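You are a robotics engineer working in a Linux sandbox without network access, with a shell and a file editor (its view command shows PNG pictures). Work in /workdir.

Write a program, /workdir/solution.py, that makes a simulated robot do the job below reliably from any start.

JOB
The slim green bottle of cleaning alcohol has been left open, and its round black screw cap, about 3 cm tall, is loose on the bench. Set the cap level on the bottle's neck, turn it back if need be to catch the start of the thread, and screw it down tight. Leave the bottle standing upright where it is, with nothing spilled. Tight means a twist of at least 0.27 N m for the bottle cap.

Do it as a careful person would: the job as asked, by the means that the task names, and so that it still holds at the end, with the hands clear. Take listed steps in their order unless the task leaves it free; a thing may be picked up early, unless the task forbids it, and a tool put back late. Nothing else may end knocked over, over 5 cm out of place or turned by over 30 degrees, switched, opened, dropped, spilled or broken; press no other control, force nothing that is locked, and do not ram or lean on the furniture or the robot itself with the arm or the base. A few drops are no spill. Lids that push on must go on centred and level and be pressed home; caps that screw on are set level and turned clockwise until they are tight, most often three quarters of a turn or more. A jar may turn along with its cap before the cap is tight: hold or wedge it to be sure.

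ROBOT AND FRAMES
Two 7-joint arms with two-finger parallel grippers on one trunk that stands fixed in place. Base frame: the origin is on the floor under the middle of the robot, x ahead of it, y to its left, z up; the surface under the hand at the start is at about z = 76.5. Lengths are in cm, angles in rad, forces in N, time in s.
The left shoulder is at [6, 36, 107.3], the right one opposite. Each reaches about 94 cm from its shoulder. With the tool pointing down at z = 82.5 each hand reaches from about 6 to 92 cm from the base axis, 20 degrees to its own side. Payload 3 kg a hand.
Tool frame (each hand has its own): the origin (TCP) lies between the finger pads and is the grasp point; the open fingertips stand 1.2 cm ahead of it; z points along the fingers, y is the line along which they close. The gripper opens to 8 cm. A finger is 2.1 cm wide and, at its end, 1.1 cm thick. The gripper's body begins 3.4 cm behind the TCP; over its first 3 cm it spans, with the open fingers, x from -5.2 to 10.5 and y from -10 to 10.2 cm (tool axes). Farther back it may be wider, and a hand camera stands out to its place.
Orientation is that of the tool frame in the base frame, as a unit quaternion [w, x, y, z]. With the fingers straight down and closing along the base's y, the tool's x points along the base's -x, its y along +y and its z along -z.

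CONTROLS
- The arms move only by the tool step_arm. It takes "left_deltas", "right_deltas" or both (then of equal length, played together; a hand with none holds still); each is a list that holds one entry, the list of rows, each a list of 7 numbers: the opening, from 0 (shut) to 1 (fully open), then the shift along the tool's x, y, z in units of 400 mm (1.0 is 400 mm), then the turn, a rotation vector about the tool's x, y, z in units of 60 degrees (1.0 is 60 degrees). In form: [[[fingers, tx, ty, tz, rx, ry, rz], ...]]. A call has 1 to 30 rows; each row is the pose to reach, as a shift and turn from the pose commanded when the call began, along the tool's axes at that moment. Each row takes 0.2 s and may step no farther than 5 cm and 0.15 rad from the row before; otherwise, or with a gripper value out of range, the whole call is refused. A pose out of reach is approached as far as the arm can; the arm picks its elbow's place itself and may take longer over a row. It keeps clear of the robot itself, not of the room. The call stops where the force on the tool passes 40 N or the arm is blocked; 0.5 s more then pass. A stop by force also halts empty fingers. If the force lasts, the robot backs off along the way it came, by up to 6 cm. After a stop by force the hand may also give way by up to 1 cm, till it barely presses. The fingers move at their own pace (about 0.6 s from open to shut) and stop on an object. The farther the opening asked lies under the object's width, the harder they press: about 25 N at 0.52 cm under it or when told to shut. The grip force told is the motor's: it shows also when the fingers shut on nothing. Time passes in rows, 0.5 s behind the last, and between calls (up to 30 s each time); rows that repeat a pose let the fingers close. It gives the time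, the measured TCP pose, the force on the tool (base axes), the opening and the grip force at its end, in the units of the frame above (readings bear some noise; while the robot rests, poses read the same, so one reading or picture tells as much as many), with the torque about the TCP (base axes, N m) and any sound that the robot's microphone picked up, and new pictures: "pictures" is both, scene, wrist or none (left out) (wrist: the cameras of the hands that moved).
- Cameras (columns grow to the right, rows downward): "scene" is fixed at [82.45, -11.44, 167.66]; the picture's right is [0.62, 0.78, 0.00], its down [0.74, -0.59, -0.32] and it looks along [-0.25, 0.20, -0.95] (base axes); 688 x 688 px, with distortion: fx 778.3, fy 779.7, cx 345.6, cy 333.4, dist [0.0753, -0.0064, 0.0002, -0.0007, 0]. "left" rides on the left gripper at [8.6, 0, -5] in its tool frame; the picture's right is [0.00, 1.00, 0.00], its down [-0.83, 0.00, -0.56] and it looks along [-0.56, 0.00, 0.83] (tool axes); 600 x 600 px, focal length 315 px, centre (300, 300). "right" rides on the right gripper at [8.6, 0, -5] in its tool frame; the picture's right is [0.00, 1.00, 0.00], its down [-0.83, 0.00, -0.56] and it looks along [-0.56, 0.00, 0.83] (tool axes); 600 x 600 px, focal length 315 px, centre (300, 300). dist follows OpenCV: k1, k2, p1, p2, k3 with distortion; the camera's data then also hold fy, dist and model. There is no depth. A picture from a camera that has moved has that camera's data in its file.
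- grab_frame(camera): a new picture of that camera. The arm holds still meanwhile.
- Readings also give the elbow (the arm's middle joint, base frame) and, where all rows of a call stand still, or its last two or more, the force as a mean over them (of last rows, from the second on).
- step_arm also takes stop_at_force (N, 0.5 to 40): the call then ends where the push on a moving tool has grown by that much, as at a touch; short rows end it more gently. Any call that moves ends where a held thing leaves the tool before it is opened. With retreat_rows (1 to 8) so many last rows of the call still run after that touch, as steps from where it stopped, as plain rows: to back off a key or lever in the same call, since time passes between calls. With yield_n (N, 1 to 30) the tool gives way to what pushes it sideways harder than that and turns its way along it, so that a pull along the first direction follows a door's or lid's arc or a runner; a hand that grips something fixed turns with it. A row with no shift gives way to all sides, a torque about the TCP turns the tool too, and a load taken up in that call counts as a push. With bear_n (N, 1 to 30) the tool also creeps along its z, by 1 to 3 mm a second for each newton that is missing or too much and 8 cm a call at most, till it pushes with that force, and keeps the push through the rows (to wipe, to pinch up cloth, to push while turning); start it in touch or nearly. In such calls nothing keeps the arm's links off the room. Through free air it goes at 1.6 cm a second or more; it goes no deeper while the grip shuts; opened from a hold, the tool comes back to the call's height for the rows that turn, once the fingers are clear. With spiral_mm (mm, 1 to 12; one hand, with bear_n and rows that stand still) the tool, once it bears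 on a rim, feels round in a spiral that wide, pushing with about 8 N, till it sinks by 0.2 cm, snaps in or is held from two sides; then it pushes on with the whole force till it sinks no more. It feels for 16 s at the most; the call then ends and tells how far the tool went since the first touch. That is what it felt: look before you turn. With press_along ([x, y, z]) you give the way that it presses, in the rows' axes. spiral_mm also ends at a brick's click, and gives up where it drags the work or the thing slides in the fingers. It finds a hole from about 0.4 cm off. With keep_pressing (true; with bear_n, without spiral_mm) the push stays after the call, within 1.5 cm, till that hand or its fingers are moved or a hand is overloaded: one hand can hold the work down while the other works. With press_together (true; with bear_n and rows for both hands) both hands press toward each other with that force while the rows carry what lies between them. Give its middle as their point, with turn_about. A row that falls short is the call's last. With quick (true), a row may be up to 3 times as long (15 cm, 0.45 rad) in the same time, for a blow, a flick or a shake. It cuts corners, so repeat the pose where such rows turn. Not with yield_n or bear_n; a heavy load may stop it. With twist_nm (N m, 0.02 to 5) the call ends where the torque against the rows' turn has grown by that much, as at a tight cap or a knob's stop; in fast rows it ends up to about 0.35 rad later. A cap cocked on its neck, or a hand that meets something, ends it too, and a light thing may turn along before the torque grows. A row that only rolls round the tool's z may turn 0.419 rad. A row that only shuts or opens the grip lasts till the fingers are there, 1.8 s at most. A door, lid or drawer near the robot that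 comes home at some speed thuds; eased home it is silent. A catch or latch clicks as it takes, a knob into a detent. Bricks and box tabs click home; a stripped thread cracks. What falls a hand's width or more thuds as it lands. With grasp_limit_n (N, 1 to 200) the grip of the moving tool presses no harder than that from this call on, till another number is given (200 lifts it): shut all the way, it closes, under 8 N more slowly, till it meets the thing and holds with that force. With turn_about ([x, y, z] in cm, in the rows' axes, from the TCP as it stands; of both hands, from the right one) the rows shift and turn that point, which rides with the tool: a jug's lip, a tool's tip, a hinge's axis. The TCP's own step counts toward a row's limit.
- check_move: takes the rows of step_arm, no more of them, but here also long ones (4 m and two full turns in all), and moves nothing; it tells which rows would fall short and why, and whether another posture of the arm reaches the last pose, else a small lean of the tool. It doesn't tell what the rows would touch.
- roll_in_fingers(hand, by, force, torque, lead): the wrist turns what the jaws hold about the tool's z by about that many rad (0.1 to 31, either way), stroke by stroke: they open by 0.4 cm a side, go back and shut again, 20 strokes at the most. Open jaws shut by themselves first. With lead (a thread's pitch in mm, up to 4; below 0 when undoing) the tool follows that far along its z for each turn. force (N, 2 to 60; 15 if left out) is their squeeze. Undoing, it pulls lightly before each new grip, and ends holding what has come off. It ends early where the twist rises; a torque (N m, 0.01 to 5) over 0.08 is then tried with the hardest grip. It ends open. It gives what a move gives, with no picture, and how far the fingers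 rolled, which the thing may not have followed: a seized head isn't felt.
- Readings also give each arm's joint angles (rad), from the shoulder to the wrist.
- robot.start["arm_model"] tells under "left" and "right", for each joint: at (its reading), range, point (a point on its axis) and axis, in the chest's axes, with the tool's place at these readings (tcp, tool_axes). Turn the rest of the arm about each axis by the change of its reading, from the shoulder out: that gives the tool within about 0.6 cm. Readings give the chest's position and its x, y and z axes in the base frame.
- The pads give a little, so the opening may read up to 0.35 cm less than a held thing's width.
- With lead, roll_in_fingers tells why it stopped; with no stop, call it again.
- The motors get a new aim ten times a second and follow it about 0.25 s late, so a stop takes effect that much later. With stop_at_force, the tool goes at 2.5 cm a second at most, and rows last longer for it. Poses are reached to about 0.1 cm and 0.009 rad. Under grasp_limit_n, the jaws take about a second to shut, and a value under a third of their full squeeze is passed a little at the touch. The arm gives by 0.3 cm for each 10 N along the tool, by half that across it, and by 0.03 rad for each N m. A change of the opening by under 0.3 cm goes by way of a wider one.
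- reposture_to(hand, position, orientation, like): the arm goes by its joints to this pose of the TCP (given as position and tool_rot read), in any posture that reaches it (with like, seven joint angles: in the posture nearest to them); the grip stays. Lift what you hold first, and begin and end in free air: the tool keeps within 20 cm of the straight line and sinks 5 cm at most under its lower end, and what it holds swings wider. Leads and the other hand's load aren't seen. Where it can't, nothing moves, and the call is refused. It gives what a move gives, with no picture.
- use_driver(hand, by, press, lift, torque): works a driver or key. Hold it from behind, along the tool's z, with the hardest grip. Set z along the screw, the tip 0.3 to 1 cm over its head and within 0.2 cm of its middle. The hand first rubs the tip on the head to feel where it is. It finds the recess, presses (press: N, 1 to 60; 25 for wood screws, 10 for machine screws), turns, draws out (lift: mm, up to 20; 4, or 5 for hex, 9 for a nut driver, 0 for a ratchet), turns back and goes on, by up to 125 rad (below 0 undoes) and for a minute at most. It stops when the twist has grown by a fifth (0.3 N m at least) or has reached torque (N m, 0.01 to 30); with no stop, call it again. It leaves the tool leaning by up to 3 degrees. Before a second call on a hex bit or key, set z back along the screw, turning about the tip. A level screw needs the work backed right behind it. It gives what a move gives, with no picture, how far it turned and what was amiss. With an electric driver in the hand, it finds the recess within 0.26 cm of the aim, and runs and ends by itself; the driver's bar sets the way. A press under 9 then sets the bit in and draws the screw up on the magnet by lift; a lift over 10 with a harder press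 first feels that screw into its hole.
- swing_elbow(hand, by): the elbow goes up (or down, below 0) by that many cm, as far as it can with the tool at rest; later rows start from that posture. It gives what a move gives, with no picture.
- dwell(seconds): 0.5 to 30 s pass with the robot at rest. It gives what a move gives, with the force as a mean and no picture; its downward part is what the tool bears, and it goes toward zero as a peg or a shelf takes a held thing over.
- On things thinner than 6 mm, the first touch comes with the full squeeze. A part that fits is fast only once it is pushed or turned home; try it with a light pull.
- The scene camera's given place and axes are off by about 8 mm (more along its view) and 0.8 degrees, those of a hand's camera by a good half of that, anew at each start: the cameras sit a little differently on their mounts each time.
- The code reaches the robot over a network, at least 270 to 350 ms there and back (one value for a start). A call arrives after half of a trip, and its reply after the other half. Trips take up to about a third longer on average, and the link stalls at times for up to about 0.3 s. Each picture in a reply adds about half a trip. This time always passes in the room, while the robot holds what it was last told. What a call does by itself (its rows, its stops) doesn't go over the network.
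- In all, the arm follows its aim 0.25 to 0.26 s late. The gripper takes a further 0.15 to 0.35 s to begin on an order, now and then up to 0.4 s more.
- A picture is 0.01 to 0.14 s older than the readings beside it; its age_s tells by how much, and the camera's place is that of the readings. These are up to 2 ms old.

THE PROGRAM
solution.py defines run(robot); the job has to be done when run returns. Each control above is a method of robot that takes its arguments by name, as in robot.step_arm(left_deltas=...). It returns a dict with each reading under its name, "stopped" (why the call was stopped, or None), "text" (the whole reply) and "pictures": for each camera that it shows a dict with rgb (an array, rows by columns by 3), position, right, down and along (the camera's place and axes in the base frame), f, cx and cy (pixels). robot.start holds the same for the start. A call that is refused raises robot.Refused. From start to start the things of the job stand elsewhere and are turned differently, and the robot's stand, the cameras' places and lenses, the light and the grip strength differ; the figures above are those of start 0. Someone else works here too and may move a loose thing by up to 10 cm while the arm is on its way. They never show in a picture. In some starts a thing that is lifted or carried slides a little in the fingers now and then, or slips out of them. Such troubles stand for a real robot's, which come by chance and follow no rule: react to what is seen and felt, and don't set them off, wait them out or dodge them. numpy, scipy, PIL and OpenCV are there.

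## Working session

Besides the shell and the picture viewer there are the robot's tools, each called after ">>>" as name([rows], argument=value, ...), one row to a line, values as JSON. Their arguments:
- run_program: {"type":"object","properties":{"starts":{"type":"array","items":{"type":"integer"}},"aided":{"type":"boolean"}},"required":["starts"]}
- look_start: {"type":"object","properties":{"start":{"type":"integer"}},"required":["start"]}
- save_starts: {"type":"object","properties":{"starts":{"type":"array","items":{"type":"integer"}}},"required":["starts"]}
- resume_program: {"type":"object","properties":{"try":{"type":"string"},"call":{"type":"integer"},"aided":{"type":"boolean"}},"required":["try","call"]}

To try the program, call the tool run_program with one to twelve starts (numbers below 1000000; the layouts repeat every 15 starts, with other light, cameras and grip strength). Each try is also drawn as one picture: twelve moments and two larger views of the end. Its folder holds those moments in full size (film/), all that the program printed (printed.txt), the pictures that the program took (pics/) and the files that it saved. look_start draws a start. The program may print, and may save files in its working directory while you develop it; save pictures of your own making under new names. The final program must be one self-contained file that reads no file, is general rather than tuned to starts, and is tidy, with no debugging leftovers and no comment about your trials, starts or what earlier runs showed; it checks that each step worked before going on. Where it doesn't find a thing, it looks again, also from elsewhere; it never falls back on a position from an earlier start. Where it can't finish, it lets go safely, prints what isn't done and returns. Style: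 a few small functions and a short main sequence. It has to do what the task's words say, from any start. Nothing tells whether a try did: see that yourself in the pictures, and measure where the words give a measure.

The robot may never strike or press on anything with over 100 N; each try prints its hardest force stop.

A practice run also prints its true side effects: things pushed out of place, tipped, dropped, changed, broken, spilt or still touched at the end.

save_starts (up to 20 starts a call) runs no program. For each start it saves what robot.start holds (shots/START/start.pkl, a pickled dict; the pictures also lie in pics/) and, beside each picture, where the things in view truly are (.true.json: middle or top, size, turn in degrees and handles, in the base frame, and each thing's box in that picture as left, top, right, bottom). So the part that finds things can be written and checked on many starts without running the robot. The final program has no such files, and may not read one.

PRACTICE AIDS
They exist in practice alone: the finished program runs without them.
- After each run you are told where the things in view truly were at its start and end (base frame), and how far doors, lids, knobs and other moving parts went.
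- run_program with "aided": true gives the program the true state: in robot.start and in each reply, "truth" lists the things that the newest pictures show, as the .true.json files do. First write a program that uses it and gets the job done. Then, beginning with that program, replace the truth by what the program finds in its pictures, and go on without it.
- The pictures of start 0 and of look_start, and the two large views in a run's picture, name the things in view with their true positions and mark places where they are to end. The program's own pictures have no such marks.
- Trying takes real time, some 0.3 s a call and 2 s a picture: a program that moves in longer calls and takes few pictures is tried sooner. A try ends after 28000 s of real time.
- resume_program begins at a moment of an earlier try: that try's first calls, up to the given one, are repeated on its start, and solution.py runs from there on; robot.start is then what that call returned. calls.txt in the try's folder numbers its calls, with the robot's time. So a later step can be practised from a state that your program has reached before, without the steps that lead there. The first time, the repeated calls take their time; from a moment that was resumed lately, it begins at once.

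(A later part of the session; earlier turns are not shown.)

>>> run_program(starts=[8,4])

```text
start 8: the program ran to its end; ended at 44 s after 22 calls; force stops 0; side effects: none; picture: runs/020_start8/film.png
truly, at the start (base frame, cm): alcohol bottle middle [81.8, -2.7, 84.0], turned -164.0 degrees; short stand iron plug middle [58.7, -23.0, 80.1], turned 90.0 degrees; iron strip switch middle [58.6, -17.5, 78.1], turned to -12.0 degrees (shut -12.0, open 12.0); spring stand iron plug middle [58.7, -29.0, 80.1], turned 90.0 degrees; tweezers middle [57.9, 32.2, 75.5], turned 76.0 degrees; tweezer leaf middle [58.2, 30.9, 75.4], turned to -0.0 degrees (shut 0.0, open 4.0); bottle cap middle [67.0, 25.0, 76.5], turned -90.0 degrees; empty bulb housing middle [65.0, 7.8, 76.9], turned 71.0 degrees; desoldering pump middle [70.7, 17.5, 76.3], turned -173.0 degrees; worn green sponge middle [71.8, -11.2, 78.0]; spring stand iron cord middle [72.1, -19.8, 78.0]; pump release button middle [74.6, 17.9, 77.5], slid to -0.0 (shut 0.0, open 0.3); red probe lead middle [60.5, 41.2, 75.3]; red test probe middle [64.4, 39.6, 75.5], turned 97.0 degrees
truly, at the end (base frame, cm): alcohol bottle middle [81.8, -2.7, 84.0], turned -164.0 degrees; spare led board middle [77.0, -15.1, 79.3], turned -93.0 degrees; worn green sponge middle [71.8, -11.2, 78.0]; spring stand iron cord middle [72.1, -19.8, 78.0]; spare led bulb middle [80.9, -15.3, 78.4], turned -93.0 degrees; short stand iron cord middle [73.1, -21.3, 77.1]; spare bulb diffuser middle [79.5, -23.0, 78.3], turned -90.0 degrees; flux brush middle [74.1, -23.9, 77.0], turned -85.0 degrees; teal sponge middle [74.7, -3.6, 78.3]; broken plug shell middle [83.5, -9.3, 77.0], turned -40.0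 degrees; plastic tub middle [92.8, -19.5, 84.0], turned -90.0 degrees; broken charger shell middle [88.0, 0.2, 77.1], turned -70.0 degrees; scrap circuit board middle [93.4, -6.8, 77.2], turned -145.0 degrees; bottle cap middle [67.0, 25.0, 76.5], turned -90.0 degrees; desoldering pump middle [70.7, 17.5, 76.3], turned -173.0 degrees; pump release button middle [74.6, 17.9, 77.5], slid to -0.0 (shut 0.0, open 0.3)
truly, parts that move: iron strip switch turns from -12 (shut) to 12 (open) degrees: -12 at the start, -12 to -12 on the way, -12 at the end; tweezer leaf turns from 0 (shut) to 4 (open) degrees: -0 at the start, -0 to -0 on the way, -0 at the end; pump release button slides from 0 (shut) to 3 (open) mm: -0 at the start, -0 to -0 on the way, -0 at the end; spring stand iron heat wheel turns from 0 (shut) to 270 (open) degrees: 162 at the start, 162 to 162 on the way, 162 at the end
calibrate [ 0.03  0.25 -0.68] [-0.04 -0.07  0.47]
fit_bottle [82.11 -2.56 91.52] 1.54
fit_bottle [81.83 -2.72 90.42] 1.25
fit_bottle [82.06 -2.57 91.54] 1.62
calibrate [-0.1  -0.07  0.05] [ 0.14  0.17 -0.26]
fit_cap [66.95 24.71 75.79] [ 0.02  0.95 -0.31] 1.11
fit_cap [87.96  0.19 77.07] [ 0.97  0.17 -0.2 ] 1.61
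fit_cap [78.86 18.56 75.18] [0.17 0.85 0.5 ] 0.64
fit_cap [64.07 16.98 76.34] [ 0.99  0.08 -0.09] 1.13
Trouble: the cap lies on its side.
Not done: the cap is not screwed on tight.
grips [] []

start 4: the program ran to its end; ended at 154 s after 74 calls; force stops 0; side effects: alcohol/cap is still touched; picture: runs/020_start4/film.png
truly, at the start (base frame, cm): alcohol bottle middle [71.3, -12.7, 84.0], turned -72.0 degrees; short stand iron plug middle [48.7, -33.0, 80.1], turned 90.0 degrees; spring stand iron cord middle [62.1, -29.8, 78.0]; worn green sponge middle [61.8, -21.2, 78.0]; iron strip switch middle [48.6, -27.5, 78.1], turned to -12.0 degrees (shut -12.0, open 12.0); spare led board middle [67.0, -25.1, 79.3], turned -93.0 degrees; spring stand iron plug middle [48.7, -39.0, 80.1], turned 90.0 degrees; short stand iron cord middle [63.1, -31.3, 77.1]; bottle cap middle [57.0, 15.0, 76.5], turned -90.0 degrees; flux brush middle [64.1, -33.9, 77.0], turned -85.0 degrees; spare led bulb middle [70.9, -25.3, 78.4], turned -93.0 degrees; spare bulb diffuser middle [69.5, -33.0, 78.3], turned -90.0 degrees; teal sponge middle [64.7, -13.6, 78.3]; thread seal tape spool middle [61.1, 27.0, 76.3], turned -90.0 degrees; bridge rectifier middle [61.2, 21.0, 75.2], turned -98.0 degrees; tweezer leaf middle [48.2, 20.9, 75.4], turned to -0.0 degrees (shut 0.0, open 4.0)
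truly, at the end (base frame, cm): alcohol bottle middle [71.3, -12.8, 84.0], turned -72.0 degrees; bottle cap middle [71.4, -12.5, 93.0], turned -107.0 degrees; worn green sponge middle [61.8, -21.2, 78.0]; spare led board middle [67.0, -25.1, 79.3], turned -93.0 degrees; spring stand iron cord middle [62.1, -29.8, 78.0]; spare led bulb middle [70.9, -25.3, 78.4], turned -93.0 degrees; short stand iron cord middle [63.1, -31.3, 77.1]; flux brush middle [64.1, -33.9, 77.0], turned -85.0 degrees; teal sponge middle [64.7, -13.6, 78.3]; spring stand iron heat wheel middle [84.8, -7.5, 87.8], turned to 162.0 degrees (shut 0.0, open 270.0); spare bulb diffuser middle [69.5, -33.0, 78.3], turned -90.0 degrees; iron strip switch middle [48.6, -27.5, 78.1], turned to -12.0 degrees (shut -12.0, open 12.0); broken plug shell middle [73.5, -19.3, 77.0], turned -40.0 degrees; short stand iron heat wheel middle [77.4, 0.8, 83.3], turned to 162.0 degrees (shut 0.0, open 270.0); broken charger shell middle [78.0, -9.8, 77.1], turned -70.0 degrees; spring stand soldering iron middle [89.2, -6.2, 84.7], turned -163.0 degrees
truly, parts that move: iron strip switch turns from -12 (shut) to 12 (open) degrees: -12 at the start, -12 to -12 on the way, -12 at the end; tweezer leaf turns from 0 (shut) to 4 (open) degrees: -0 at the start, -0 to -0 on the way, -0 at the end; spring stand iron heat wheel turns from 0 (shut) to 270 (open) degrees: 162 at the start, 162 to 162 on the way, 162 at the end; short stand iron heat wheel turns from 0 (shut) to 270 (open) degrees: 162 at the start, 162 to 162 on the way, 162 at the end; pump release button slides from 0 (shut) to 3 (open) mm: -0 at the start, -0 to -0 on the way, -0 at the end; multimeter dial turns from 0 (shut) to 345 (open) degrees: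 345 at the start, 345 to 345 on the way, 345 at the end; multimeter power button slides from 0 (shut) to 2 (open) mm: -0 at the start, -0 to -0 on the way, -0 at the end; pump plunger slides from 0 (shut) to 40 (open) mm: 38 at the start, 38 to 38 on the way, 38 at the end
calibrate [-0.11  0.05  0.68] [ 0.33  0.35 -0.09]
fit_bottle [ 71.23 -12.67  91.61] 1.49
fit_bottle [ 71.21 -12.71  90.22] 1.18
fit_bottle [ 71.23 -12.67  91.59] 1.59
calibrate [-0.03  0.35 -0.36] [0.63 0.04 0.25]
fit_cap [56.84 14.95 76.25] [-0.   -0.01  1.  ] 2.11
fit_cap [60.82 26.98 76.11] [0.18 0.17 0.97] 1.34
fit_cap [83.5  20.15 77.8 ] [-0.12 -0.03  0.99] 0.87
fit_cap [68.74  8.12 75.38] [0.91 0.24 0.34] 1.68
is_open False
fit_bottle [ 71.37 -12.52  91.63] 1.45
fit_held_cap [ 71.46 -12.5   93.5 ] -1.69
taps: calls 39 final offset [-0.09  0.14  0.  ]
Trouble: the cap does not slide onto the neck.
Not done: the cap is not screwed on tight.
grips [('l', 30)] []
```

```bash
cd /workdir && ls && cat main.py && cat tail.py
```

```text
__pycache__
cal.py
cal2.py
cal3.py
head.py
head2.py
lib.py
main.py
mont.py
ov.py
ov2.py
pics
runs
shots
solution.py
start0
t1.py
t2.py
t3.py
t4.py
tail.py
v
vis.py
"""Sets the loose screw cap on the green bottle and screws it tight.

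The left hand brings the cap while the right one watches from the side. Then the left hand
holds the bottle and the right one turns the cap. Lengths are in cm, angles in degrees.
"""
import cv2
import numpy as np
from scipy.ndimage import map_coordinates, maximum_filter
from scipy.optimize import least_squares, minimize
from scipy.spatial.transform import Rotation

UP = np.array([0.0, 0.0, 1.0])
BENCH_Z = 76.5
CAP_R, CAP_H = 1.25, 3.0
BODY_R, NECK_R, BOTTLE_H = 2.0, 0.84, 15.0
CARRY_PITCH = -35       # a leaning left hand reaches both the cap and the bottle
DOWN_REACH = 80.0       # how far from its shoulder a hand can point straight down
TWIST_AIM, TWIST_ENOUGH = 0.37, 0.30    # N m; tight is 0.27


class Trouble(Exception):
    """A step did not work."""


def check(condition, otherwise):
    if not condition:
        raise Trouble(otherwise)


def unit(vectors):
    return vectors / np.linalg.norm(vectors, axis=-1, keepdims=True)


def heading(yaw):
    return np.array([np.cos(np.radians(yaw)), np.sin(np.radians(yaw)), 0.0])


def at(point, z):
    return np.array([point[0], point[1], z])


def attitude(yaw, pitch=0.0, roll=0.0):
    """Fingers down with the camera on the side away from `yaw`; `pitch` swings them toward `yaw`."""
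    return Rotation.from_euler("ZXY", [yaw, roll, 180 - pitch], degrees=True)


# ---------------------------------------------------------------- seeing

class View:
    """A picture and its camera. `mount`, a shift and a turn, is shared by all views of a camera."""

    def __init__(self, picture, mount):
        self.mount = mount
        self.place = np.array(picture["position"], float)
        self.axes = np.array([picture["right"], picture["down"], picture["along"]], float).T
        self.lens = np.array([[picture["f"], 0, picture["cx"] - 0.5],
                              [0, picture.get("fy", picture["f"]), picture["cy"] - 0.5], [0, 0, 1]])
        rgb = np.ascontiguousarray(picture["rgb"], np.uint8)
        if picture.get("dist") is not None:
            rgb = cv2.undistort(rgb, self.lens, np.array(picture["dist"], float))
        light = np.log(cv2.GaussianBlur(rgb.astype(np.float32), (0, 0), 0.7) + 12)
        self.maps = {"dark": -light.mean(2), "green": light @ np.float32([-0.75, 1, -0.25])}

    def pose(self):
        return self.place + self.axes @ self.mount[:3], self.axes @ cv2.Rodrigues(self.mount[3:])[0]

    def project(self, points):
        place, axes = self.pose()
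        seen = (points - place) @ axes @ self.lens.T
        return seen[..., :2] / np.maximum(seen[..., 2:], 1e-3)

    def rays(self, pixels):
        return unit(np.c_[pixels, np.ones(len(pixels))] @ np.linalg.inv(self.lens).T @ self.pose()[1].T)

    def bench_to_pixels(self):
        place, axes = self.pose()
        return self.lens @ axes.T @ np.c_[np.eye(3)[:, :2], BENCH_Z * UP - place]

    def sample(self, colour, pixels):
        return map_coordinates(self.maps[colour], [pixels[..., 1], pixels[..., 0]], order=1, cval=np.nan)


def texture(dark):
    return np.clip(128 + 110 * (dark - cv2.GaussianBlur(dark, (0, 0), 8)), 0, 255).astype(np.uint8)


def track(first, other, corners):
    """Where the corners of the first view lie in another, and which of them were found."""
    warp = other.bench_to_pixels() @ np.linalg.inv(first.bench_to_pixels())
    a = texture(first.maps["dark"])
    b = texture(cv2.warpPerspective(other.maps["dark"], warp, a.shape[::-1], borderMode=cv2.BORDER_REPLICATE,
                                    flags=cv2.INTER_CUBIC | cv2.WARP_INVERSE_MAP))
    there, found, error = cv2.calcOpticalFlowPyrLK(a, b, corners, None, winSize=(15, 15))
    back = cv2.calcOpticalFlowPyrLK(b, a, there, None, winSize=(15, 15))[0]
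    pixels = cv2.perspectiveTransform(there, warp)[:, 0]
    good = ((found > 0) & (error < 25) & (np.linalg.norm(back - corners, axis=2) < 0.5))[:, 0]
    clear_of_fingers = (pixels > 10).all(1) & (pixels < np.array(a.shape[::-1]) * [0.98, 0.64]).all(1)
    return pixels, good & clear_of_fingers


def calibrate(first, others):
    """Finds how a hand's camera sits on its mount, from bench points seen in several views."""
    above_fingers = texture(first.maps["dark"])[:int(0.64 * len(first.maps["dark"]))]
    corners = cv2.goodFeaturesToTrack(above_fingers, 600, 0.02, 7)
    check(corners is not None, "the camera shows nothing")
    pixels, good = map(np.array, zip(*(track(first, view, corners) for view in others)))
    good &= good.sum(0) >= 2
    spread = np.array([1, 1, 1, 0.02, 0.02, 0.02])

    def misses(mount):
        first.mount[:] = mount
        origin, rays = first.pose()[0], first.rays(corners[:, 0])
        sights = np.array([view.rays(found) for view, found in zip(others, pixels)])
        a = np.cross(sights, rays) * good[..., None]
        b = np.cross(sights, [[view.pose()[0] - origin] for view in others])
        points = origin + rays * ((a * b).sum((0, 2)) / ((a * a).sum((0, 2)) + 1e-9))[:, None]
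        miss = np.array([view.project(points) for view in others]) - pixels
        return np.r_[miss[good].ravel(), mount / spread]

    for tolerance in (3.0, 0.5):
        fit = least_squares(misses, first.mount.copy(), loss="cauchy", f_scale=tolerance, x_scale=spread)
        first.mount[:] = fit.x
    if good.sum() < 60 or np.median(np.abs(fit.fun)) > 1:
        first.mount[:] = 0
        raise Trouble("the views of one camera do not agree")


def candidates(views, colour, heights, angles, inner, outer, limit):
    """Places on the bench, best first, with more colour at radius `inner` than at `outer` in all views."""
    grid = np.stack(np.meshgrid(np.arange(38, 98, 0.5), np.arange(-50, 50, 0.5), heights, indexing="ij"), -1)
    votes = np.zeros(grid.shape[:3])
    for view in views:
        sight = grid - view.pose()[0]
        side = unit(np.cross(sight, UP))
        rise = unit(np.cross(side, sight))
        for angle in np.radians(angles):
            way = np.cos(angle) * side + np.sin(angle) * rise
            inside, outside = (view.sample(colour, view.project(grid + r * way)) for r in (inner, outer))
            votes += np.clip(np.nan_to_num(inside - outside), -limit, limit)
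    votes = votes.mean(2)
    peaks = votes == maximum_filter(votes, 7)
    return grid.mean(2)[peaks][np.argsort(-votes[peaks])]


def ring(axis, radius, count=48):
    angles = np.linspace(0, 2 * np.pi, count, endpoint=False)
    return radius * np.c_[np.cos(angles), np.sin(angles)] @ np.linalg.svd(axis[None])[2][1:]


def contrast(view, colour, end, axis, radius, length, reach, whole=True):
    """How sharply the colour ends at the outline of a cylinder that runs from `end` along `axis`.

    Unless it is `whole`, its far end is left out.
    """
    rim = end + ring(axis, radius)
    hull = cv2.convexHull(view.project(np.r_[rim, rim + length * axis]).astype(np.float32))[:, 0]
    hull = np.r_[hull, hull[:1]]
    way = np.r_[0, np.cumsum(np.linalg.norm(np.diff(hull, axis=0), axis=1))]
    points = np.transpose([np.interp(np.linspace(0, way[-1], 64, endpoint=False), way, c) for c in hull.T])
    outward = unit((np.roll(points, -1, 0) - np.roll(points, 1, 0))[:, ::-1] * [1, -1] + 1e-9)
    inside, outside = view.sample(colour, np.array([points - reach * outward, points + reach * outward]))
    steps = np.arcsinh(np.nan_to_num(inside - outside) / {"dark": 0.2, "green": 0.05}[colour])
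    if not whole:
        steps = steps[outward @ unit(view.project(end + axis) - view.project(end)) < 0.4]
    return steps.mean()


def climb(score, starts, steps):
    """Maximises score(x, reach) from the best of the starts, first on broad edges and then on sharp ones."""
    x = np.array(max(starts, key=lambda start: score(np.array(start), 3.0)), float)
    for reach, size in ((3.0, 1.0), (1.3, 0.2)):
        options = dict(initial_simplex=np.r_[[x], x + size * np.diag(steps)], xatol=0.005, fatol=1, maxfev=300)
        fit = minimize(lambda x: -score(x, reach), x, method="Nelder-Mead", options=options)
        x = fit.x
    return x, -fit.fun


def fit_bottle(views, guess, capped=False):
    """The middle of the bottle's mouth, and how well the views bear it out."""
    def score(mouth, reach):
        top = ("dark", mouth - 1.4 * UP, UP, CAP_R, CAP_H) if capped else ("green", mouth, -UP, NECK_R, 1.8)
        return np.mean([contrast(view, "green", mouth - 4.5 * UP, -UP, BODY_R, 5, reach)
                        + contrast(view, *top, reach) for view in views])
    return climb(score, [guess + z * UP for z in np.arange(-2, 1.1, 0.25)], [0.4, 0.4, 0.4])


def fit_cap(views, guess, axes):
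    """The middle of the cap, its axis (near one of `axes`), and how well the views bear them out."""
    def score(x, reach):
        axis = unit(x[3:])
        return np.mean([contrast(view, "dark", x[:3] - CAP_H / 2 * axis, axis, CAP_R, CAP_H, reach)
                        for view in views]) - (np.linalg.norm(x[3:]) - 1) ** 2
    starts = [np.r_[guess + z * UP, axis] for z in (-1.0, -0.5, 0.0, 0.5, 1.0) for axis in axes]
    x, quality = climb(score, starts, [0.4, 0.4, 0.4, 0.15, 0.15, 0.15])
    return x[:3], unit(x[3:]), quality


def fit_held_cap(view, hand):
    """The middle of the held cap's open end, and the pitch by which the cap is out of level."""
    across = hand.rotation.apply([0, 1, 0])
    ahead = unit(np.cross(across, UP))

    def place(x):
        return hand.position + x[0] * ahead - x[1] * UP, unit(UP + x[2] * ahead)

    def score(x, reach):
        return contrast(view, "dark", *place(x), CAP_R, 1.2, reach, whole=False)
    starts = [(a, b, 0) for a in np.arange(-1.2, 1.3, 0.2) for b in np.arange(1.2, 3.5, 0.2)]
    x, quality = climb(score, starts, [0.2, 0.2, 0.1])
    check(quality > 1.0, "the held cap is not to be seen")
    return place(x)[0], -np.degrees(np.arctan(x[2]))


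def is_open(view, end, axis):
    """Whether the end of the cap that faces the camera shows a hole inside its rim."""
    hole, rim = (np.median(view.sample("dark", view.project(end + ring(axis, r)))) for r in (0.65, 1.08))
    return hole - rim > 0.15


# ---------------------------------------------------------------- moving

class Hand:
    """One arm. `aim` is the pose last commanded, which in contact lies beyond the measured one."""

    def __init__(self, robot, name):
        self.robot, self.name = robot, name
        self.side = 1 if name == "left" else -1
        self.shoulder = np.array([6.0, 36.0 * self.side, 107.3])
        self.mount = np.zeros(6)
        self.read(robot.start)
        self.aim, self.opening = (self.position, self.rotation), self.width

    def read(self, reply):
        self.position = np.array(reply[self.name + "_position"], float)
        self.rotation = Rotation.from_quat(np.roll(reply[self.name + "_tool_rot"], -1))
        self.width = reply[self.name + "_width"]
        self.force = np.array(reply.get(self.name + "_mean force", reply[self.name + "_contact_force"]))
        self.torque = np.array(reply[self.name + "_torque"])

    def look(self):
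        return View(self.robot.grab_frame(camera=self.name)["pictures"][self.name], self.mount)

    def bearing(self, point):
        return np.degrees(np.arctan2(point[1] - self.shoulder[1], point[0] - self.shoulder[0]))

    def angles(self, rotation):
        """Yaw, pitch and roll, with the yaw inside the wrist's range."""
        yaw, roll, tip = rotation.as_euler("ZXY", degrees=True)
        lowest = -227 - 15 * self.side
        return np.array([(yaw - lowest) % 360 + lowest, 180 - tip % 360, roll])

    def follow(self, poses, **limits):
        """Plays one row for each pose; tells why the arm stopped short, if it did."""
        start, back = self.aim[0], self.aim[1].inv()
        rows = [np.r_[min(self.opening / 8, 1), back.apply(position - start) / 40,
                      (back * rotation).as_rotvec(degrees=True) / 60].tolist() for position, rotation in poses]
        reply = self.robot.step_arm(**{self.name + "_deltas": [rows]}, **limits)
        self.read(reply)
        self.aim = (self.position, self.rotation) if reply["stopped"] else poses[-1]
        return reply["stopped"]

    def shift(self, *places):
        """Small shifts without turning; the last place is held so that the force reads as a mean."""
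        stopped = self.follow([(place, self.aim[1]) for place in places + places[-1:] * 2])
        check(not stopped, f"the {self.name} hand {stopped}")

    def travel(self, position, rotation=None, pace=3.0, **limits):
        rotation = self.aim[1] if rotation is None else rotation
        start, end = np.r_[self.aim[0], self.angles(self.aim[1])], np.r_[position, self.angles(rotation)]
        count = int(max(np.linalg.norm((end - start)[:3]) / pace, np.linalg.norm((end - start)[3:]) / 7)) + 1
        poses = [(row[:3], attitude(*row[3:])) for row in np.linspace(start, end, count + 1)[1:]]
        for first in range(0, count, 22):
            stopped = self.follow(poses[first:first + 22], **limits)
            if stopped:
                return stopped

    def go(self, position, rotation=None, exact=False, **options):
        """A move through free air that has to arrive."""
        stopped = self.travel(position, rotation, **options)
        turn_left = (self.aim[1].inv() * self.rotation).magnitude()
        self.aim = self.position, self.rotation
        check(not stopped, f"the {self.name} hand {stopped}")
        check(np.linalg.norm(self.position - position) < 1 and turn_left < 0.08, f"the {self.name} hand fell short")
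        if exact:
            self.shift(position)

    def grip(self, opening):
        self.opening = opening
        self.follow([self.aim])

    def holds(self, radius):
        return self.opening == 0 and abs(self.width - 2 * radius + 0.1) < 0.3

    def park(self):
        """Straight up, and then back to its own side."""
        self.travel(at(self.aim[0], max(self.aim[0][2], 100)))
        self.aim = self.position, self.rotation
        self.go(self.shoulder + [50, 0, -2], attitude(-90 if self.side > 0 else 0))


# ---------------------------------------------------------------- the steps of the job

def survey(hand, spot, angles):
    """Views of a spot on the bench from the given yaws and pitches; the last one looks most steeply."""
    views = []
    for yaw, pitch in angles:
        rotation = attitude(yaw, pitch)
        sight, camera = rotation.apply([[-0.56, 0, 0.83], [8.6, 0, -5]])
        hand.go(at(spot + sight * 22 / sight[2] - camera, 101), rotation)
        views.append(hand.look())
    if not hand.mount.any():
        calibrate(views[-1], views[:-1])
    return views


def find_bottle(right):
    """The bottle's mouth and whether the cap sits on it. Leaves the right hand watching from the side."""
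    for spot in ([72, -12, 0], [66, 4, 0], [64, -28, 0]):
        yaw = right.bearing(spot)
        views = survey(right, spot, [(yaw - 50, 0), (yaw, 18), (yaw + 60, 0), (yaw + 15, -15)])
        guesses = candidates(views, "green", BENCH_Z + np.array([5, 7, 9, 11]), [0, 180], 1.5, 2.6, 0.15)
        fits = [(*fit_bottle(views, at(guesses[0], BENCH_Z + BOTTLE_H), capped), capped) for capped in (False, True)]
        mouth, quality, capped = max(fits, key=lambda fit: fit[1])
        if quality > 0.9:
            break
    else:
        raise Trouble("the bottle is not to be seen")
    yaw = right.bearing(mouth) + 31
    right.go(at(mouth - 12 * heading(yaw), 101), attitude(yaw + 5, 10))
    right.go(at(mouth - 15 * heading(yaw), 99), attitude(yaw, 45))
    right.go(mouth - 15 * heading(yaw) - 2.5 * UP, stop_at_force=5)
    return fit_bottle(views + [right.look()], mouth, capped)[0], capped


def find_cap(left):
    """The middle of the loose cap and its axis."""
    any_way = [UP] + [heading(yaw) for yaw in range(0, 180, 30)]
    for spot in ([66, 18, 0], [68, -4, 0], [62, 36, 0]):
        yaw = left.bearing(spot)
        views = survey(left, spot, [(yaw, 0), (yaw - 80, 0), (yaw - 130, -30), (yaw - 170, -25)])
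        guesses = candidates(views, "dark", [BENCH_Z, BENCH_Z + 1], range(0, 360, 30), 0.9, 2.4, 0.5)
        middle, axis, quality = max((fit_cap(views, guess, any_way) for guess in guesses[:4]), key=lambda fit: fit[2])
        if quality > 1.25:
            return middle, axis
    raise Trouble("the cap is not to be seen")


def grasp_cap(left, place):
    left.go(place, exact=True, pace=1, stop_at_force=5)
    left.grip(0)
    check(left.holds(CAP_R), "the fingers missed the cap")


def fetch_cap(left):
    middle, axis = find_cap(left)
    check(abs(axis[2]) > 0.95, "the cap lies on its side")
    left.opening = 4.8
    left.go(at(middle, 94), attitude(left.bearing(middle) - 170, CARRY_PITCH))
    left.go(middle + 6 * UP)
    view = left.look()
    middle, quality = climb(lambda x, reach: contrast(view, "dark", at(x, middle[2] - CAP_H / 2), UP, CAP_R, CAP_H, reach),
                            [middle[:2]], [0.3, 0.3])[0].tolist() + [middle[2]], 2
    check(quality > 1.25, "the cap is no longer where it was")
    middle = np.array(middle)
    check(not is_open(view, middle + CAP_H / 2 * UP, UP), "the cap is upside down")
    grasp_cap(left, middle + 0.9 * UP)


def feel_onto_neck(left, over_rim):
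    """Touches down on a widening spiral round `over_rim` until the cap slides onto the neck."""
    for count in range(36):
        spot = over_rim + 0.04 * np.sqrt(count) * heading(137.5 * count)
        lifted = at(left.aim[0], spot[2] + 0.3)
        left.shift(lifted, lifted, spot + 0.3 * UP, spot + 0.3 * UP, spot - 0.3 * UP)
        while left.force[2] < 2 and spot[2] - left.aim[0][2] < 2:
            left.shift(left.aim[0] - 0.3 * UP)
        check(left.holds(CAP_R), "the cap slipped from the fingers")
        check(left.force[2] >= 2, "the cap met no neck")
        if spot[2] - left.position[2] > 0.9:
            return
    raise Trouble("the cap does not slide onto the neck")


def set_cap(left, right, mouth):
    """Carries the held cap to the bottle, lines it up, slides it on and lets go."""
    yaw = left.bearing(mouth) + 8
    left.go(at(left.aim[0], mouth[2] + 5))
    left.go(mouth + 5.5 * UP - 4.5 * heading(yaw), attitude(yaw - 180, CARRY_PITCH))
    mouth, quality = fit_bottle([left.look(), right.look()], mouth)
    check(quality > 0.9, "the bottle is no longer where it was")
    left.go(mouth + 3.8 * UP, exact=True)
    end, slant = fit_held_cap(right.look(), left)
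    if abs(slant) > 3:
        left.go(mouth + 3.8 * UP, left.rotation * Rotation.from_euler("y", slant, degrees=True), exact=True)
        end, slant = fit_held_cap(right.look(), left)
    check(abs(slant) < 5, "the cap is not level")
    feel_onto_neck(left, left.position + mouth - end)
    left.grip(5)
    left.go(left.position + 7 * UP)
    mouth, quality = fit_bottle([left.look(), right.look()], mouth, capped=True)
    check(quality > 1.5, "the cap does not sit on the neck")
    return mouth


def hold_bottle(left, mouth, yaw):
    """Takes the bottle below its shoulder with a level hand; gives the mouth's place once it is held."""
    back = -heading(yaw)
    left.opening = 5.8
    left.go(at(mouth + 11 * back, 100), attitude(yaw - 180, -50))
    left.go(mouth + 11 * back + 4 * UP, attitude(yaw - 180, -90))
    views = [left.look()]
    left.go(mouth + 7 * back - 4.9 * UP)
    seen, quality = fit_bottle(views + [left.look()], mouth, capped=True)
    check(quality > 1.2 and np.linalg.norm(seen - mouth) < 0.7, "the bottle is no longer where it was")
    left.go(mouth - 4.9 * UP, exact=True, pace=1)
    left.grip(0)
    check(left.holds(BODY_R + 0.05), "the fingers missed the bottle")
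    return at(left.position, mouth[2])


def turn_cap(right, degrees, sink):
    """Turns clockwise about the tool's axis while sinking along it; gives the twist that resists."""
    position, rotation = right.aim
    axis = rotation.apply(UP)
    poses = [(position + part * sink * axis, rotation * Rotation.from_euler("z", part * degrees, degrees=True))
             for part in (1 / 3, 2 / 3, 1, 1)]
    stopped = right.follow(poses, twist_nm=0.4)
    check(not stopped, f"the right hand {stopped}")
    return -right.torque @ axis


def screw(right):
    """Strokes of 50 degrees, in small steps once the cap resists, until it is tight."""
    turned, twists = 0, []
    for _ in range(16):
        position, rotation = right.aim
        right.grip(0)
        check(right.holds(CAP_R), "the fingers missed the cap")
        stroke = 0
        while stroke < 48:
            step = 3 if twists and twists[-1] > 0.1 else 10
            twists.append(turn_cap(right, step, step / 900 + (0.1 if stroke == 0 else 0)))
            stroke, turned = stroke + step, turned + step
            if np.mean(twists[-2:]) > TWIST_AIM or (len(twists) > 6 and np.mean(twists[-6:]) > TWIST_ENOUGH):
                return turned, np.mean(twists[-2:])
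        right.grip(3.8)
        right.travel(position + rotation.apply(UP) * stroke / 900, rotation)
    raise Trouble("the cap does not get tight")


def tighten(left, right, mouth):
    yaw = (left.bearing(mouth) + right.bearing(mouth)) / 2 + 8
    right.park()
    mouth = hold_bottle(left, mouth, yaw)
    # A bottle beyond the right hand's reach is tipped toward it by a few degrees, about the edge of its foot.
    outward = heading(right.bearing(mouth))
    tip = Rotation.from_rotvec(np.cross(outward, UP) * np.clip(((mouth - right.shoulder) @ outward - DOWN_REACH) / 36, 0, 0.2))
    foot = mouth - BOTTLE_H * UP - BODY_R * outward
    upright = left.aim
    left.travel(foot + tip.apply(upright[0] - foot), tip * upright[1], pace=0.3)
    try:
        mouth, axis = foot + tip.apply(mouth - foot), tip.apply(UP)
        right.opening = 4.4
        right.go(mouth + 12 * UP - 6 * outward, tip * attitude(yaw + 22))
        right.go(mouth + 5 * axis)
        right.go(mouth + 1.1 * axis, exact=True, pace=1, stop_at_force=5)
        return screw(right)
    finally:
        right.grip(4.4)
        right.travel(right.aim[0] + 8 * UP - 3 * outward)
        left.travel(*upright, pace=0.3)
        left.grip(5.8)
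        left.travel(left.aim[0] - 8 * heading(yaw), pace=1.5)


def do_job(left, right):
    left.park()
    mouth, capped = find_bottle(right)
    if not capped:
        if not left.holds(CAP_R):
            right_pose = right.aim
            fetch_cap(left)
        mouth = set_cap(left, right, mouth)
    turned, twist = tighten(left, right, mouth)
    print(f"The cap is tight: {twist:.2f} N m after {turned} degrees.")


def run(robot):
    left, right = Hand(robot, "left"), Hand(robot, "right")
    for _ in range(1):
        try:
            do_job(left, right)
            return
        except (Trouble, robot.Refused) as trouble:
            print(f"Trouble: {trouble}.")
    print("Not done: the cap is not screwed on tight.")


# ======== development tracing
import functools, time
np.set_printoptions(precision=2, suppress=True, linewidth=170)
def _fmt(v):
    if isinstance(v,(tuple,list)): return ' '.join(_fmt(x) for x in v)
    if isinstance(v,(float,np.floating)): return '%.2f'%v
    return str(v)
def _wrap(name,show=lambda a,r:_fmt(r)):
    f=globals()[name]
    @functools.wraps(f)
    def g(*a,**k):
        r=f(*a,**k); s=show(a,r)
        if s is not None: print(name,s)
        return r
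    globals()[name]=g
for _n in ('fit_bottle','fit_cap','fit_held_cap','is_open'): _wrap(_n)
_wrap('calibrate',lambda a,r:_fmt([a[0].mount[:3],np.degrees(a[0].mount[3:])]))
_TW=[]
_wrap('turn_cap',lambda a,r:_TW.append('%d'%round(100*r)))
_wrap('screw',lambda a,r:' '.join(_TW))
_follow=Hand.follow; _LOG=[]
def _f(self,poses,**k):
    r=_follow(self,poses,**k); return r
_read=Hand.read
def _r(self,reply):
    _read(self,reply)
    h=self.name
    _LOG.append(f"{reply['t']} {h[0]} {self.position} {self.angles(self.rotation).round(0)} w{self.width} g{reply[h+'_gripper_force']} F{self.force} T{self.torque} J{np.round(reply[h+'_joint angles'],1)} {reply.get('stopped') or ''} "+' '.join(l for l in reply.get('text','').split('\n') if 'out of reach' in l or 'heard' in l))
Hand.read=_r
_feel=feel_onto_neck
def feel_onto_neck(left,o):
    n=len(_LOG)
    try: return _feel(left,o)
    finally: print('taps: calls',len(_LOG)-n,'final offset',left.position-o)
_run=run
def run(robot):
    try: _run(robot)
    finally:
        open('log.txt','w').write('\n'.join(_LOG))
        print('grips',sorted({(l.split()[1],round(float(l.split(' g')[1].split()[0])/5)*5) for l in _LOG if float(l.split(' g')[1].split()[0])>15}),[l[:8]+l.split('] ')[-1][:90] for l in _LOG if 'heard' in l or 'stopped' in l or 'reach' in l])
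```

```bash
cd /workdir && cat head2.py && cat t3.py && cat t4.py && cat mont.py && ls runs runs/020_start8 runs/020_start8/pics runs/016_start8 shots/0 shots/0/pics && cat runs/020_start8/printed.txt
```

```text
import sys; sys.path.insert(0,'/workdir')
from lib import *
def azi(h,p): return np.degrees(np.arctan2(p[1]-(36 if h=='left' else -36),p[0]-6))
def hd(a): return np.array([np.cos(np.radians(a)),np.sin(np.radians(a)),0])
def at(p,z): return np.array([p[0],p[1],z])
class B2(Bot):
    quiet=False
    def move(s,h,p,R=None,op=None,step=3.,turn=.12,**kw):
        R=R or s.pose(h)[1]; op=s.open[h] if op is None else op
        while True:
            rows=s.rows(h,p,R,op,step,turn)
            rep=s.step(h,rows[:30],**kw)
            if len(rows)<=30 or rep['stopped']: break
        q,Q=s.pose(h); bad=np.linalg.norm(q-p)>.5 or rep['stopped'] or np.linalg.norm(rep[h+'_contact_force'])>3
        if bad or not s.quiet: print(h[0],np.round(p,1),np.round(rep[h+'_joint angles'],1),*(('BAD',np.round(q-p,1),rep[h+'_contact_force'],(rep['stopped'] or '')[:80],[l[60:] for l in rep['text'].split('\n') if 'out of reach' in l]) if bad else ()))
        if bad and np.linalg.norm(q-p)>1.5: s.save(); raise SystemError('bad')
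        return rep
def nudge(b,h,ds,op=None,**kw):
    R=b.pose(h)[1]; op=b.open[h] if op is None else op
    return b.step(h,[[op,*(R.inv().apply(d)/40),0,0,0] for d in ds],**kw)
def tr(b,tag,cam='right'):
    b.look(cam,tag); c=b.truth('bottle cap'); o=b.truth('alcohol bottle')
    print('   ',tag,'t',b.last['t'],'cap',c and (c['centre'],c['yaw'],c['tilt']),'bot',o and (o['centre'],o['yaw'],o['tilt']))
from vis import *
import pickle,time
def load(run,cam,st,idx):
    m=np.zeros(6); P=[pickle.load(open(f'shots/{st}/start.pkl','rb'))['pictures'][cam]]+[s['pic'] for s in pickle.load(open(f'runs/{run}/shots.pkl','rb')) if s['cam']==cam]
    return [View(P[i],m) for i in idx]
if __name__=='__main__':
  for run,cam,st,idx in (('016_start8','left',8,(5,0,1,2,3,4)),('016_start8','left',8,(4,0,1,2,3,5)),('016_start8','left',8,(1,0,5,2,3,4)),('013_start8','left',8,(2,0,1,3)),('012_start8','left',8,(2,0,1,3)),('011_start8','left',8,(2,0,1,3)),('019_start8','left',8,(2,3,4,5,6,7)),
   ('016_start4','left',4,(5,0,1,2,3,4)),('016_start4','left',4,(1,0,5,2,3,4)),('013_start4','left',4,(2,0,1,3)),
   ('016_start8','right',8,(1,0,2,3,6,7,8)),('016_start8','right',8,(7,0,2,3,6,1,8)),('016_start8','right',8,(0,1,2,3,6,7,8)),('016_start4','right',4,(1,0,2,3,6,7,8)),('016_start4','right',4,(7,0,2,3,6,1,8)),('016_start4','right',4,(0,1,2,3,6,7,8))):
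    t=time.time(); print(run,cam,end=' '); 
    if run.startswith('019'):
        m=np.zeros(6); V=[View(s['pic'],m) for s in pickle.load(open(f'runs/{run}/shots.pkl','rb'))[2:]]
    else: V=load(run,cam,st,idx)
    calibrate(V,True)
  print(time.time()-t)
from t3 import *
np.set_printoptions(precision=3,suppress=True,linewidth=170)
def bscore(V,top,reach,rb=BODY_R,rn=NECK_R,w=(1,1)):
    s=0
    for v in V:
        s+=w[0]*np.arcsinh(edges(v,'green',(top-UP*.9,UP,rn,1.8),reach)[0]/.05).mean()
        s+=w[1]*np.arcsinh(edges(v,'green',(top-UP*7,UP,rb,5),reach)[0]/.05).mean()
    return s/len(V)
for st,tru in ((4,[71.3,-12.7,91.5]),(8,[81.8,-2.7,91.5])):
    V=load(f'016_start{st}','right',st,(1,0,2,3,6,7,8,4,9,10)); calibrate(V[:7],True)
    t=time.time()
    g,vt=candidates(V[:4],'green',[82,84,86,88],[0,180],1.5,2.6,.15); vt=vt.mean(2); k=np.unravel_index(vt.argmax(),vt.shape); print(g[k][0],vt.max(),time.time()-t)
    x0=at(g[k][0],91.5)
    for name,W in(('all',V),('high',V[:7]),('low',V[7:]),('nolow0',V[:7]+V[8:]),('few',[V[0],V[2],V[6],V[8]])):
      for w in((1,1),(1,0),(0,1)):
        t=time.time(); x,s=climb(lambda x,r:bscore(W,x,r,w=w),x0,[.4,.4,.5]); print(name,w,x-tru,round(s,2),round(time.time()-t,1))
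    x,s=climb(lambda x,r:bscore(V[7:],x[:3],r,*x[3:]),[*x0,2.05,.875],[.4,.4,.5,.1,.1]); print(x)
    V=load(f'016_start{st}','left',st,(4,0,1,2,3,5,6)); calibrate(V[:6],True); tru=np.array({4:[57,15,76.5],8:[67,25,76.5]}[st])
    t=time.time(); g,vt=candidates(V[:6],'dark',[76.4,77.9],np.arange(0,360,30),.9,2.3,.5); 
    pk=np.argwhere(vt==maximum_filter(vt,7)); pk=sorted(pk,key=lambda k:-vt[tuple(k)])[:4]; print(time.time()-t)
    for k in pk:
        x,s=climb(lambda x,r:np.mean([np.arcsinh(edges(v,'dark',(x,UP,CAP_R,CAP_H),r)[0]/.2).mean() for v in V[:6]]),g[tuple(k)],[.4,.4,.5]); print(g[tuple(k)],vt[tuple(k)].round(2),x-tru,round(s,2))
    x,s=climb(lambda x,r:np.mean([np.arcsinh(edges(v,'dark',(x[:3],UP,*x[3:]),r)[0]/.2).mean() for v in V]),[*tru,1.25,3],[.4,.4,.5,.1,.1]); print(x,s)
import cv2, numpy as np, sys
def mont(files, cols, size=None, out='m.png'):
    ims=[cv2.imread(f) if isinstance(f,str) else f for f in files]
    if size: ims=[cv2.resize(i,size,interpolation=cv2.INTER_AREA if i.shape[1]>size[0] else cv2.INTER_CUBIC) for i in ims]
    while len(ims)%cols: ims.append(np.zeros_like(ims[0]))
    cv2.imwrite(out,np.vstack([np.hstack(ims[i:i+cols]) for i in range(0,len(ims),cols)]))
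runs:
002_start1
003_start1
004_start1
005_start1
006_start1
007_start1
008_start1
009_start1
010_start1
011_start8
012_start10
012_start11
012_start8
012_start9
013_start4
013_start8
014_start8
015_start8
016_start4
016_start8
017_start8
018_start8
019_start8
020_start4
020_start8

runs/016_start8:
calls.txt
film
film.png
pics
printed.txt
shots.pkl
solution.py

runs/020_start8:
calls.txt
film
film.png
log.txt
pics
printed.txt
solution.py

runs/020_start8/pics:
000_left.json
000_left.png
000_right.json
000_right.png
000_scene.json
000_scene.png
005_right.json
005_right.png
007_right.json
007_right.png
010_right.json
010_right.png
012_right.json
012_right.png
018_right.json
018_right.png
020_left.json
020_left.png
023_left.json
023_left.png
025_left.json
025_left.png
028_left.json
028_left.png

shots/0:
pics
start.pkl

shots/0/pics:
000_left.json
000_left.png
000_left.true.json
000_right.json
000_right.png
000_right.true.json
000_scene.json
000_scene.png
000_scene.true.json
calibrate [ 0.03  0.25 -0.68] [-0.04 -0.07  0.47]
fit_bottle [82.11 -2.56 91.52] 1.54
fit_bottle [81.83 -2.72 90.42] 1.25
fit_bottle [82.06 -2.57 91.54] 1.62
calibrate [-0.1  -0.07  0.05] [ 0.14  0.17 -0.26]
fit_cap [66.95 24.71 75.79] [ 0.02  0.95 -0.31] 1.11
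fit_cap [87.96  0.19 77.07] [ 0.97  0.17 -0.2 ] 1.61
fit_cap [78.86 18.56 75.18] [0.17 0.85 0.5 ] 0.64
fit_cap [64.07 16.98 76.34] [ 0.99  0.08 -0.09] 1.13
Trouble: the cap lies on its side.
Not done: the cap is not screwed on tight.
grips [] []
```

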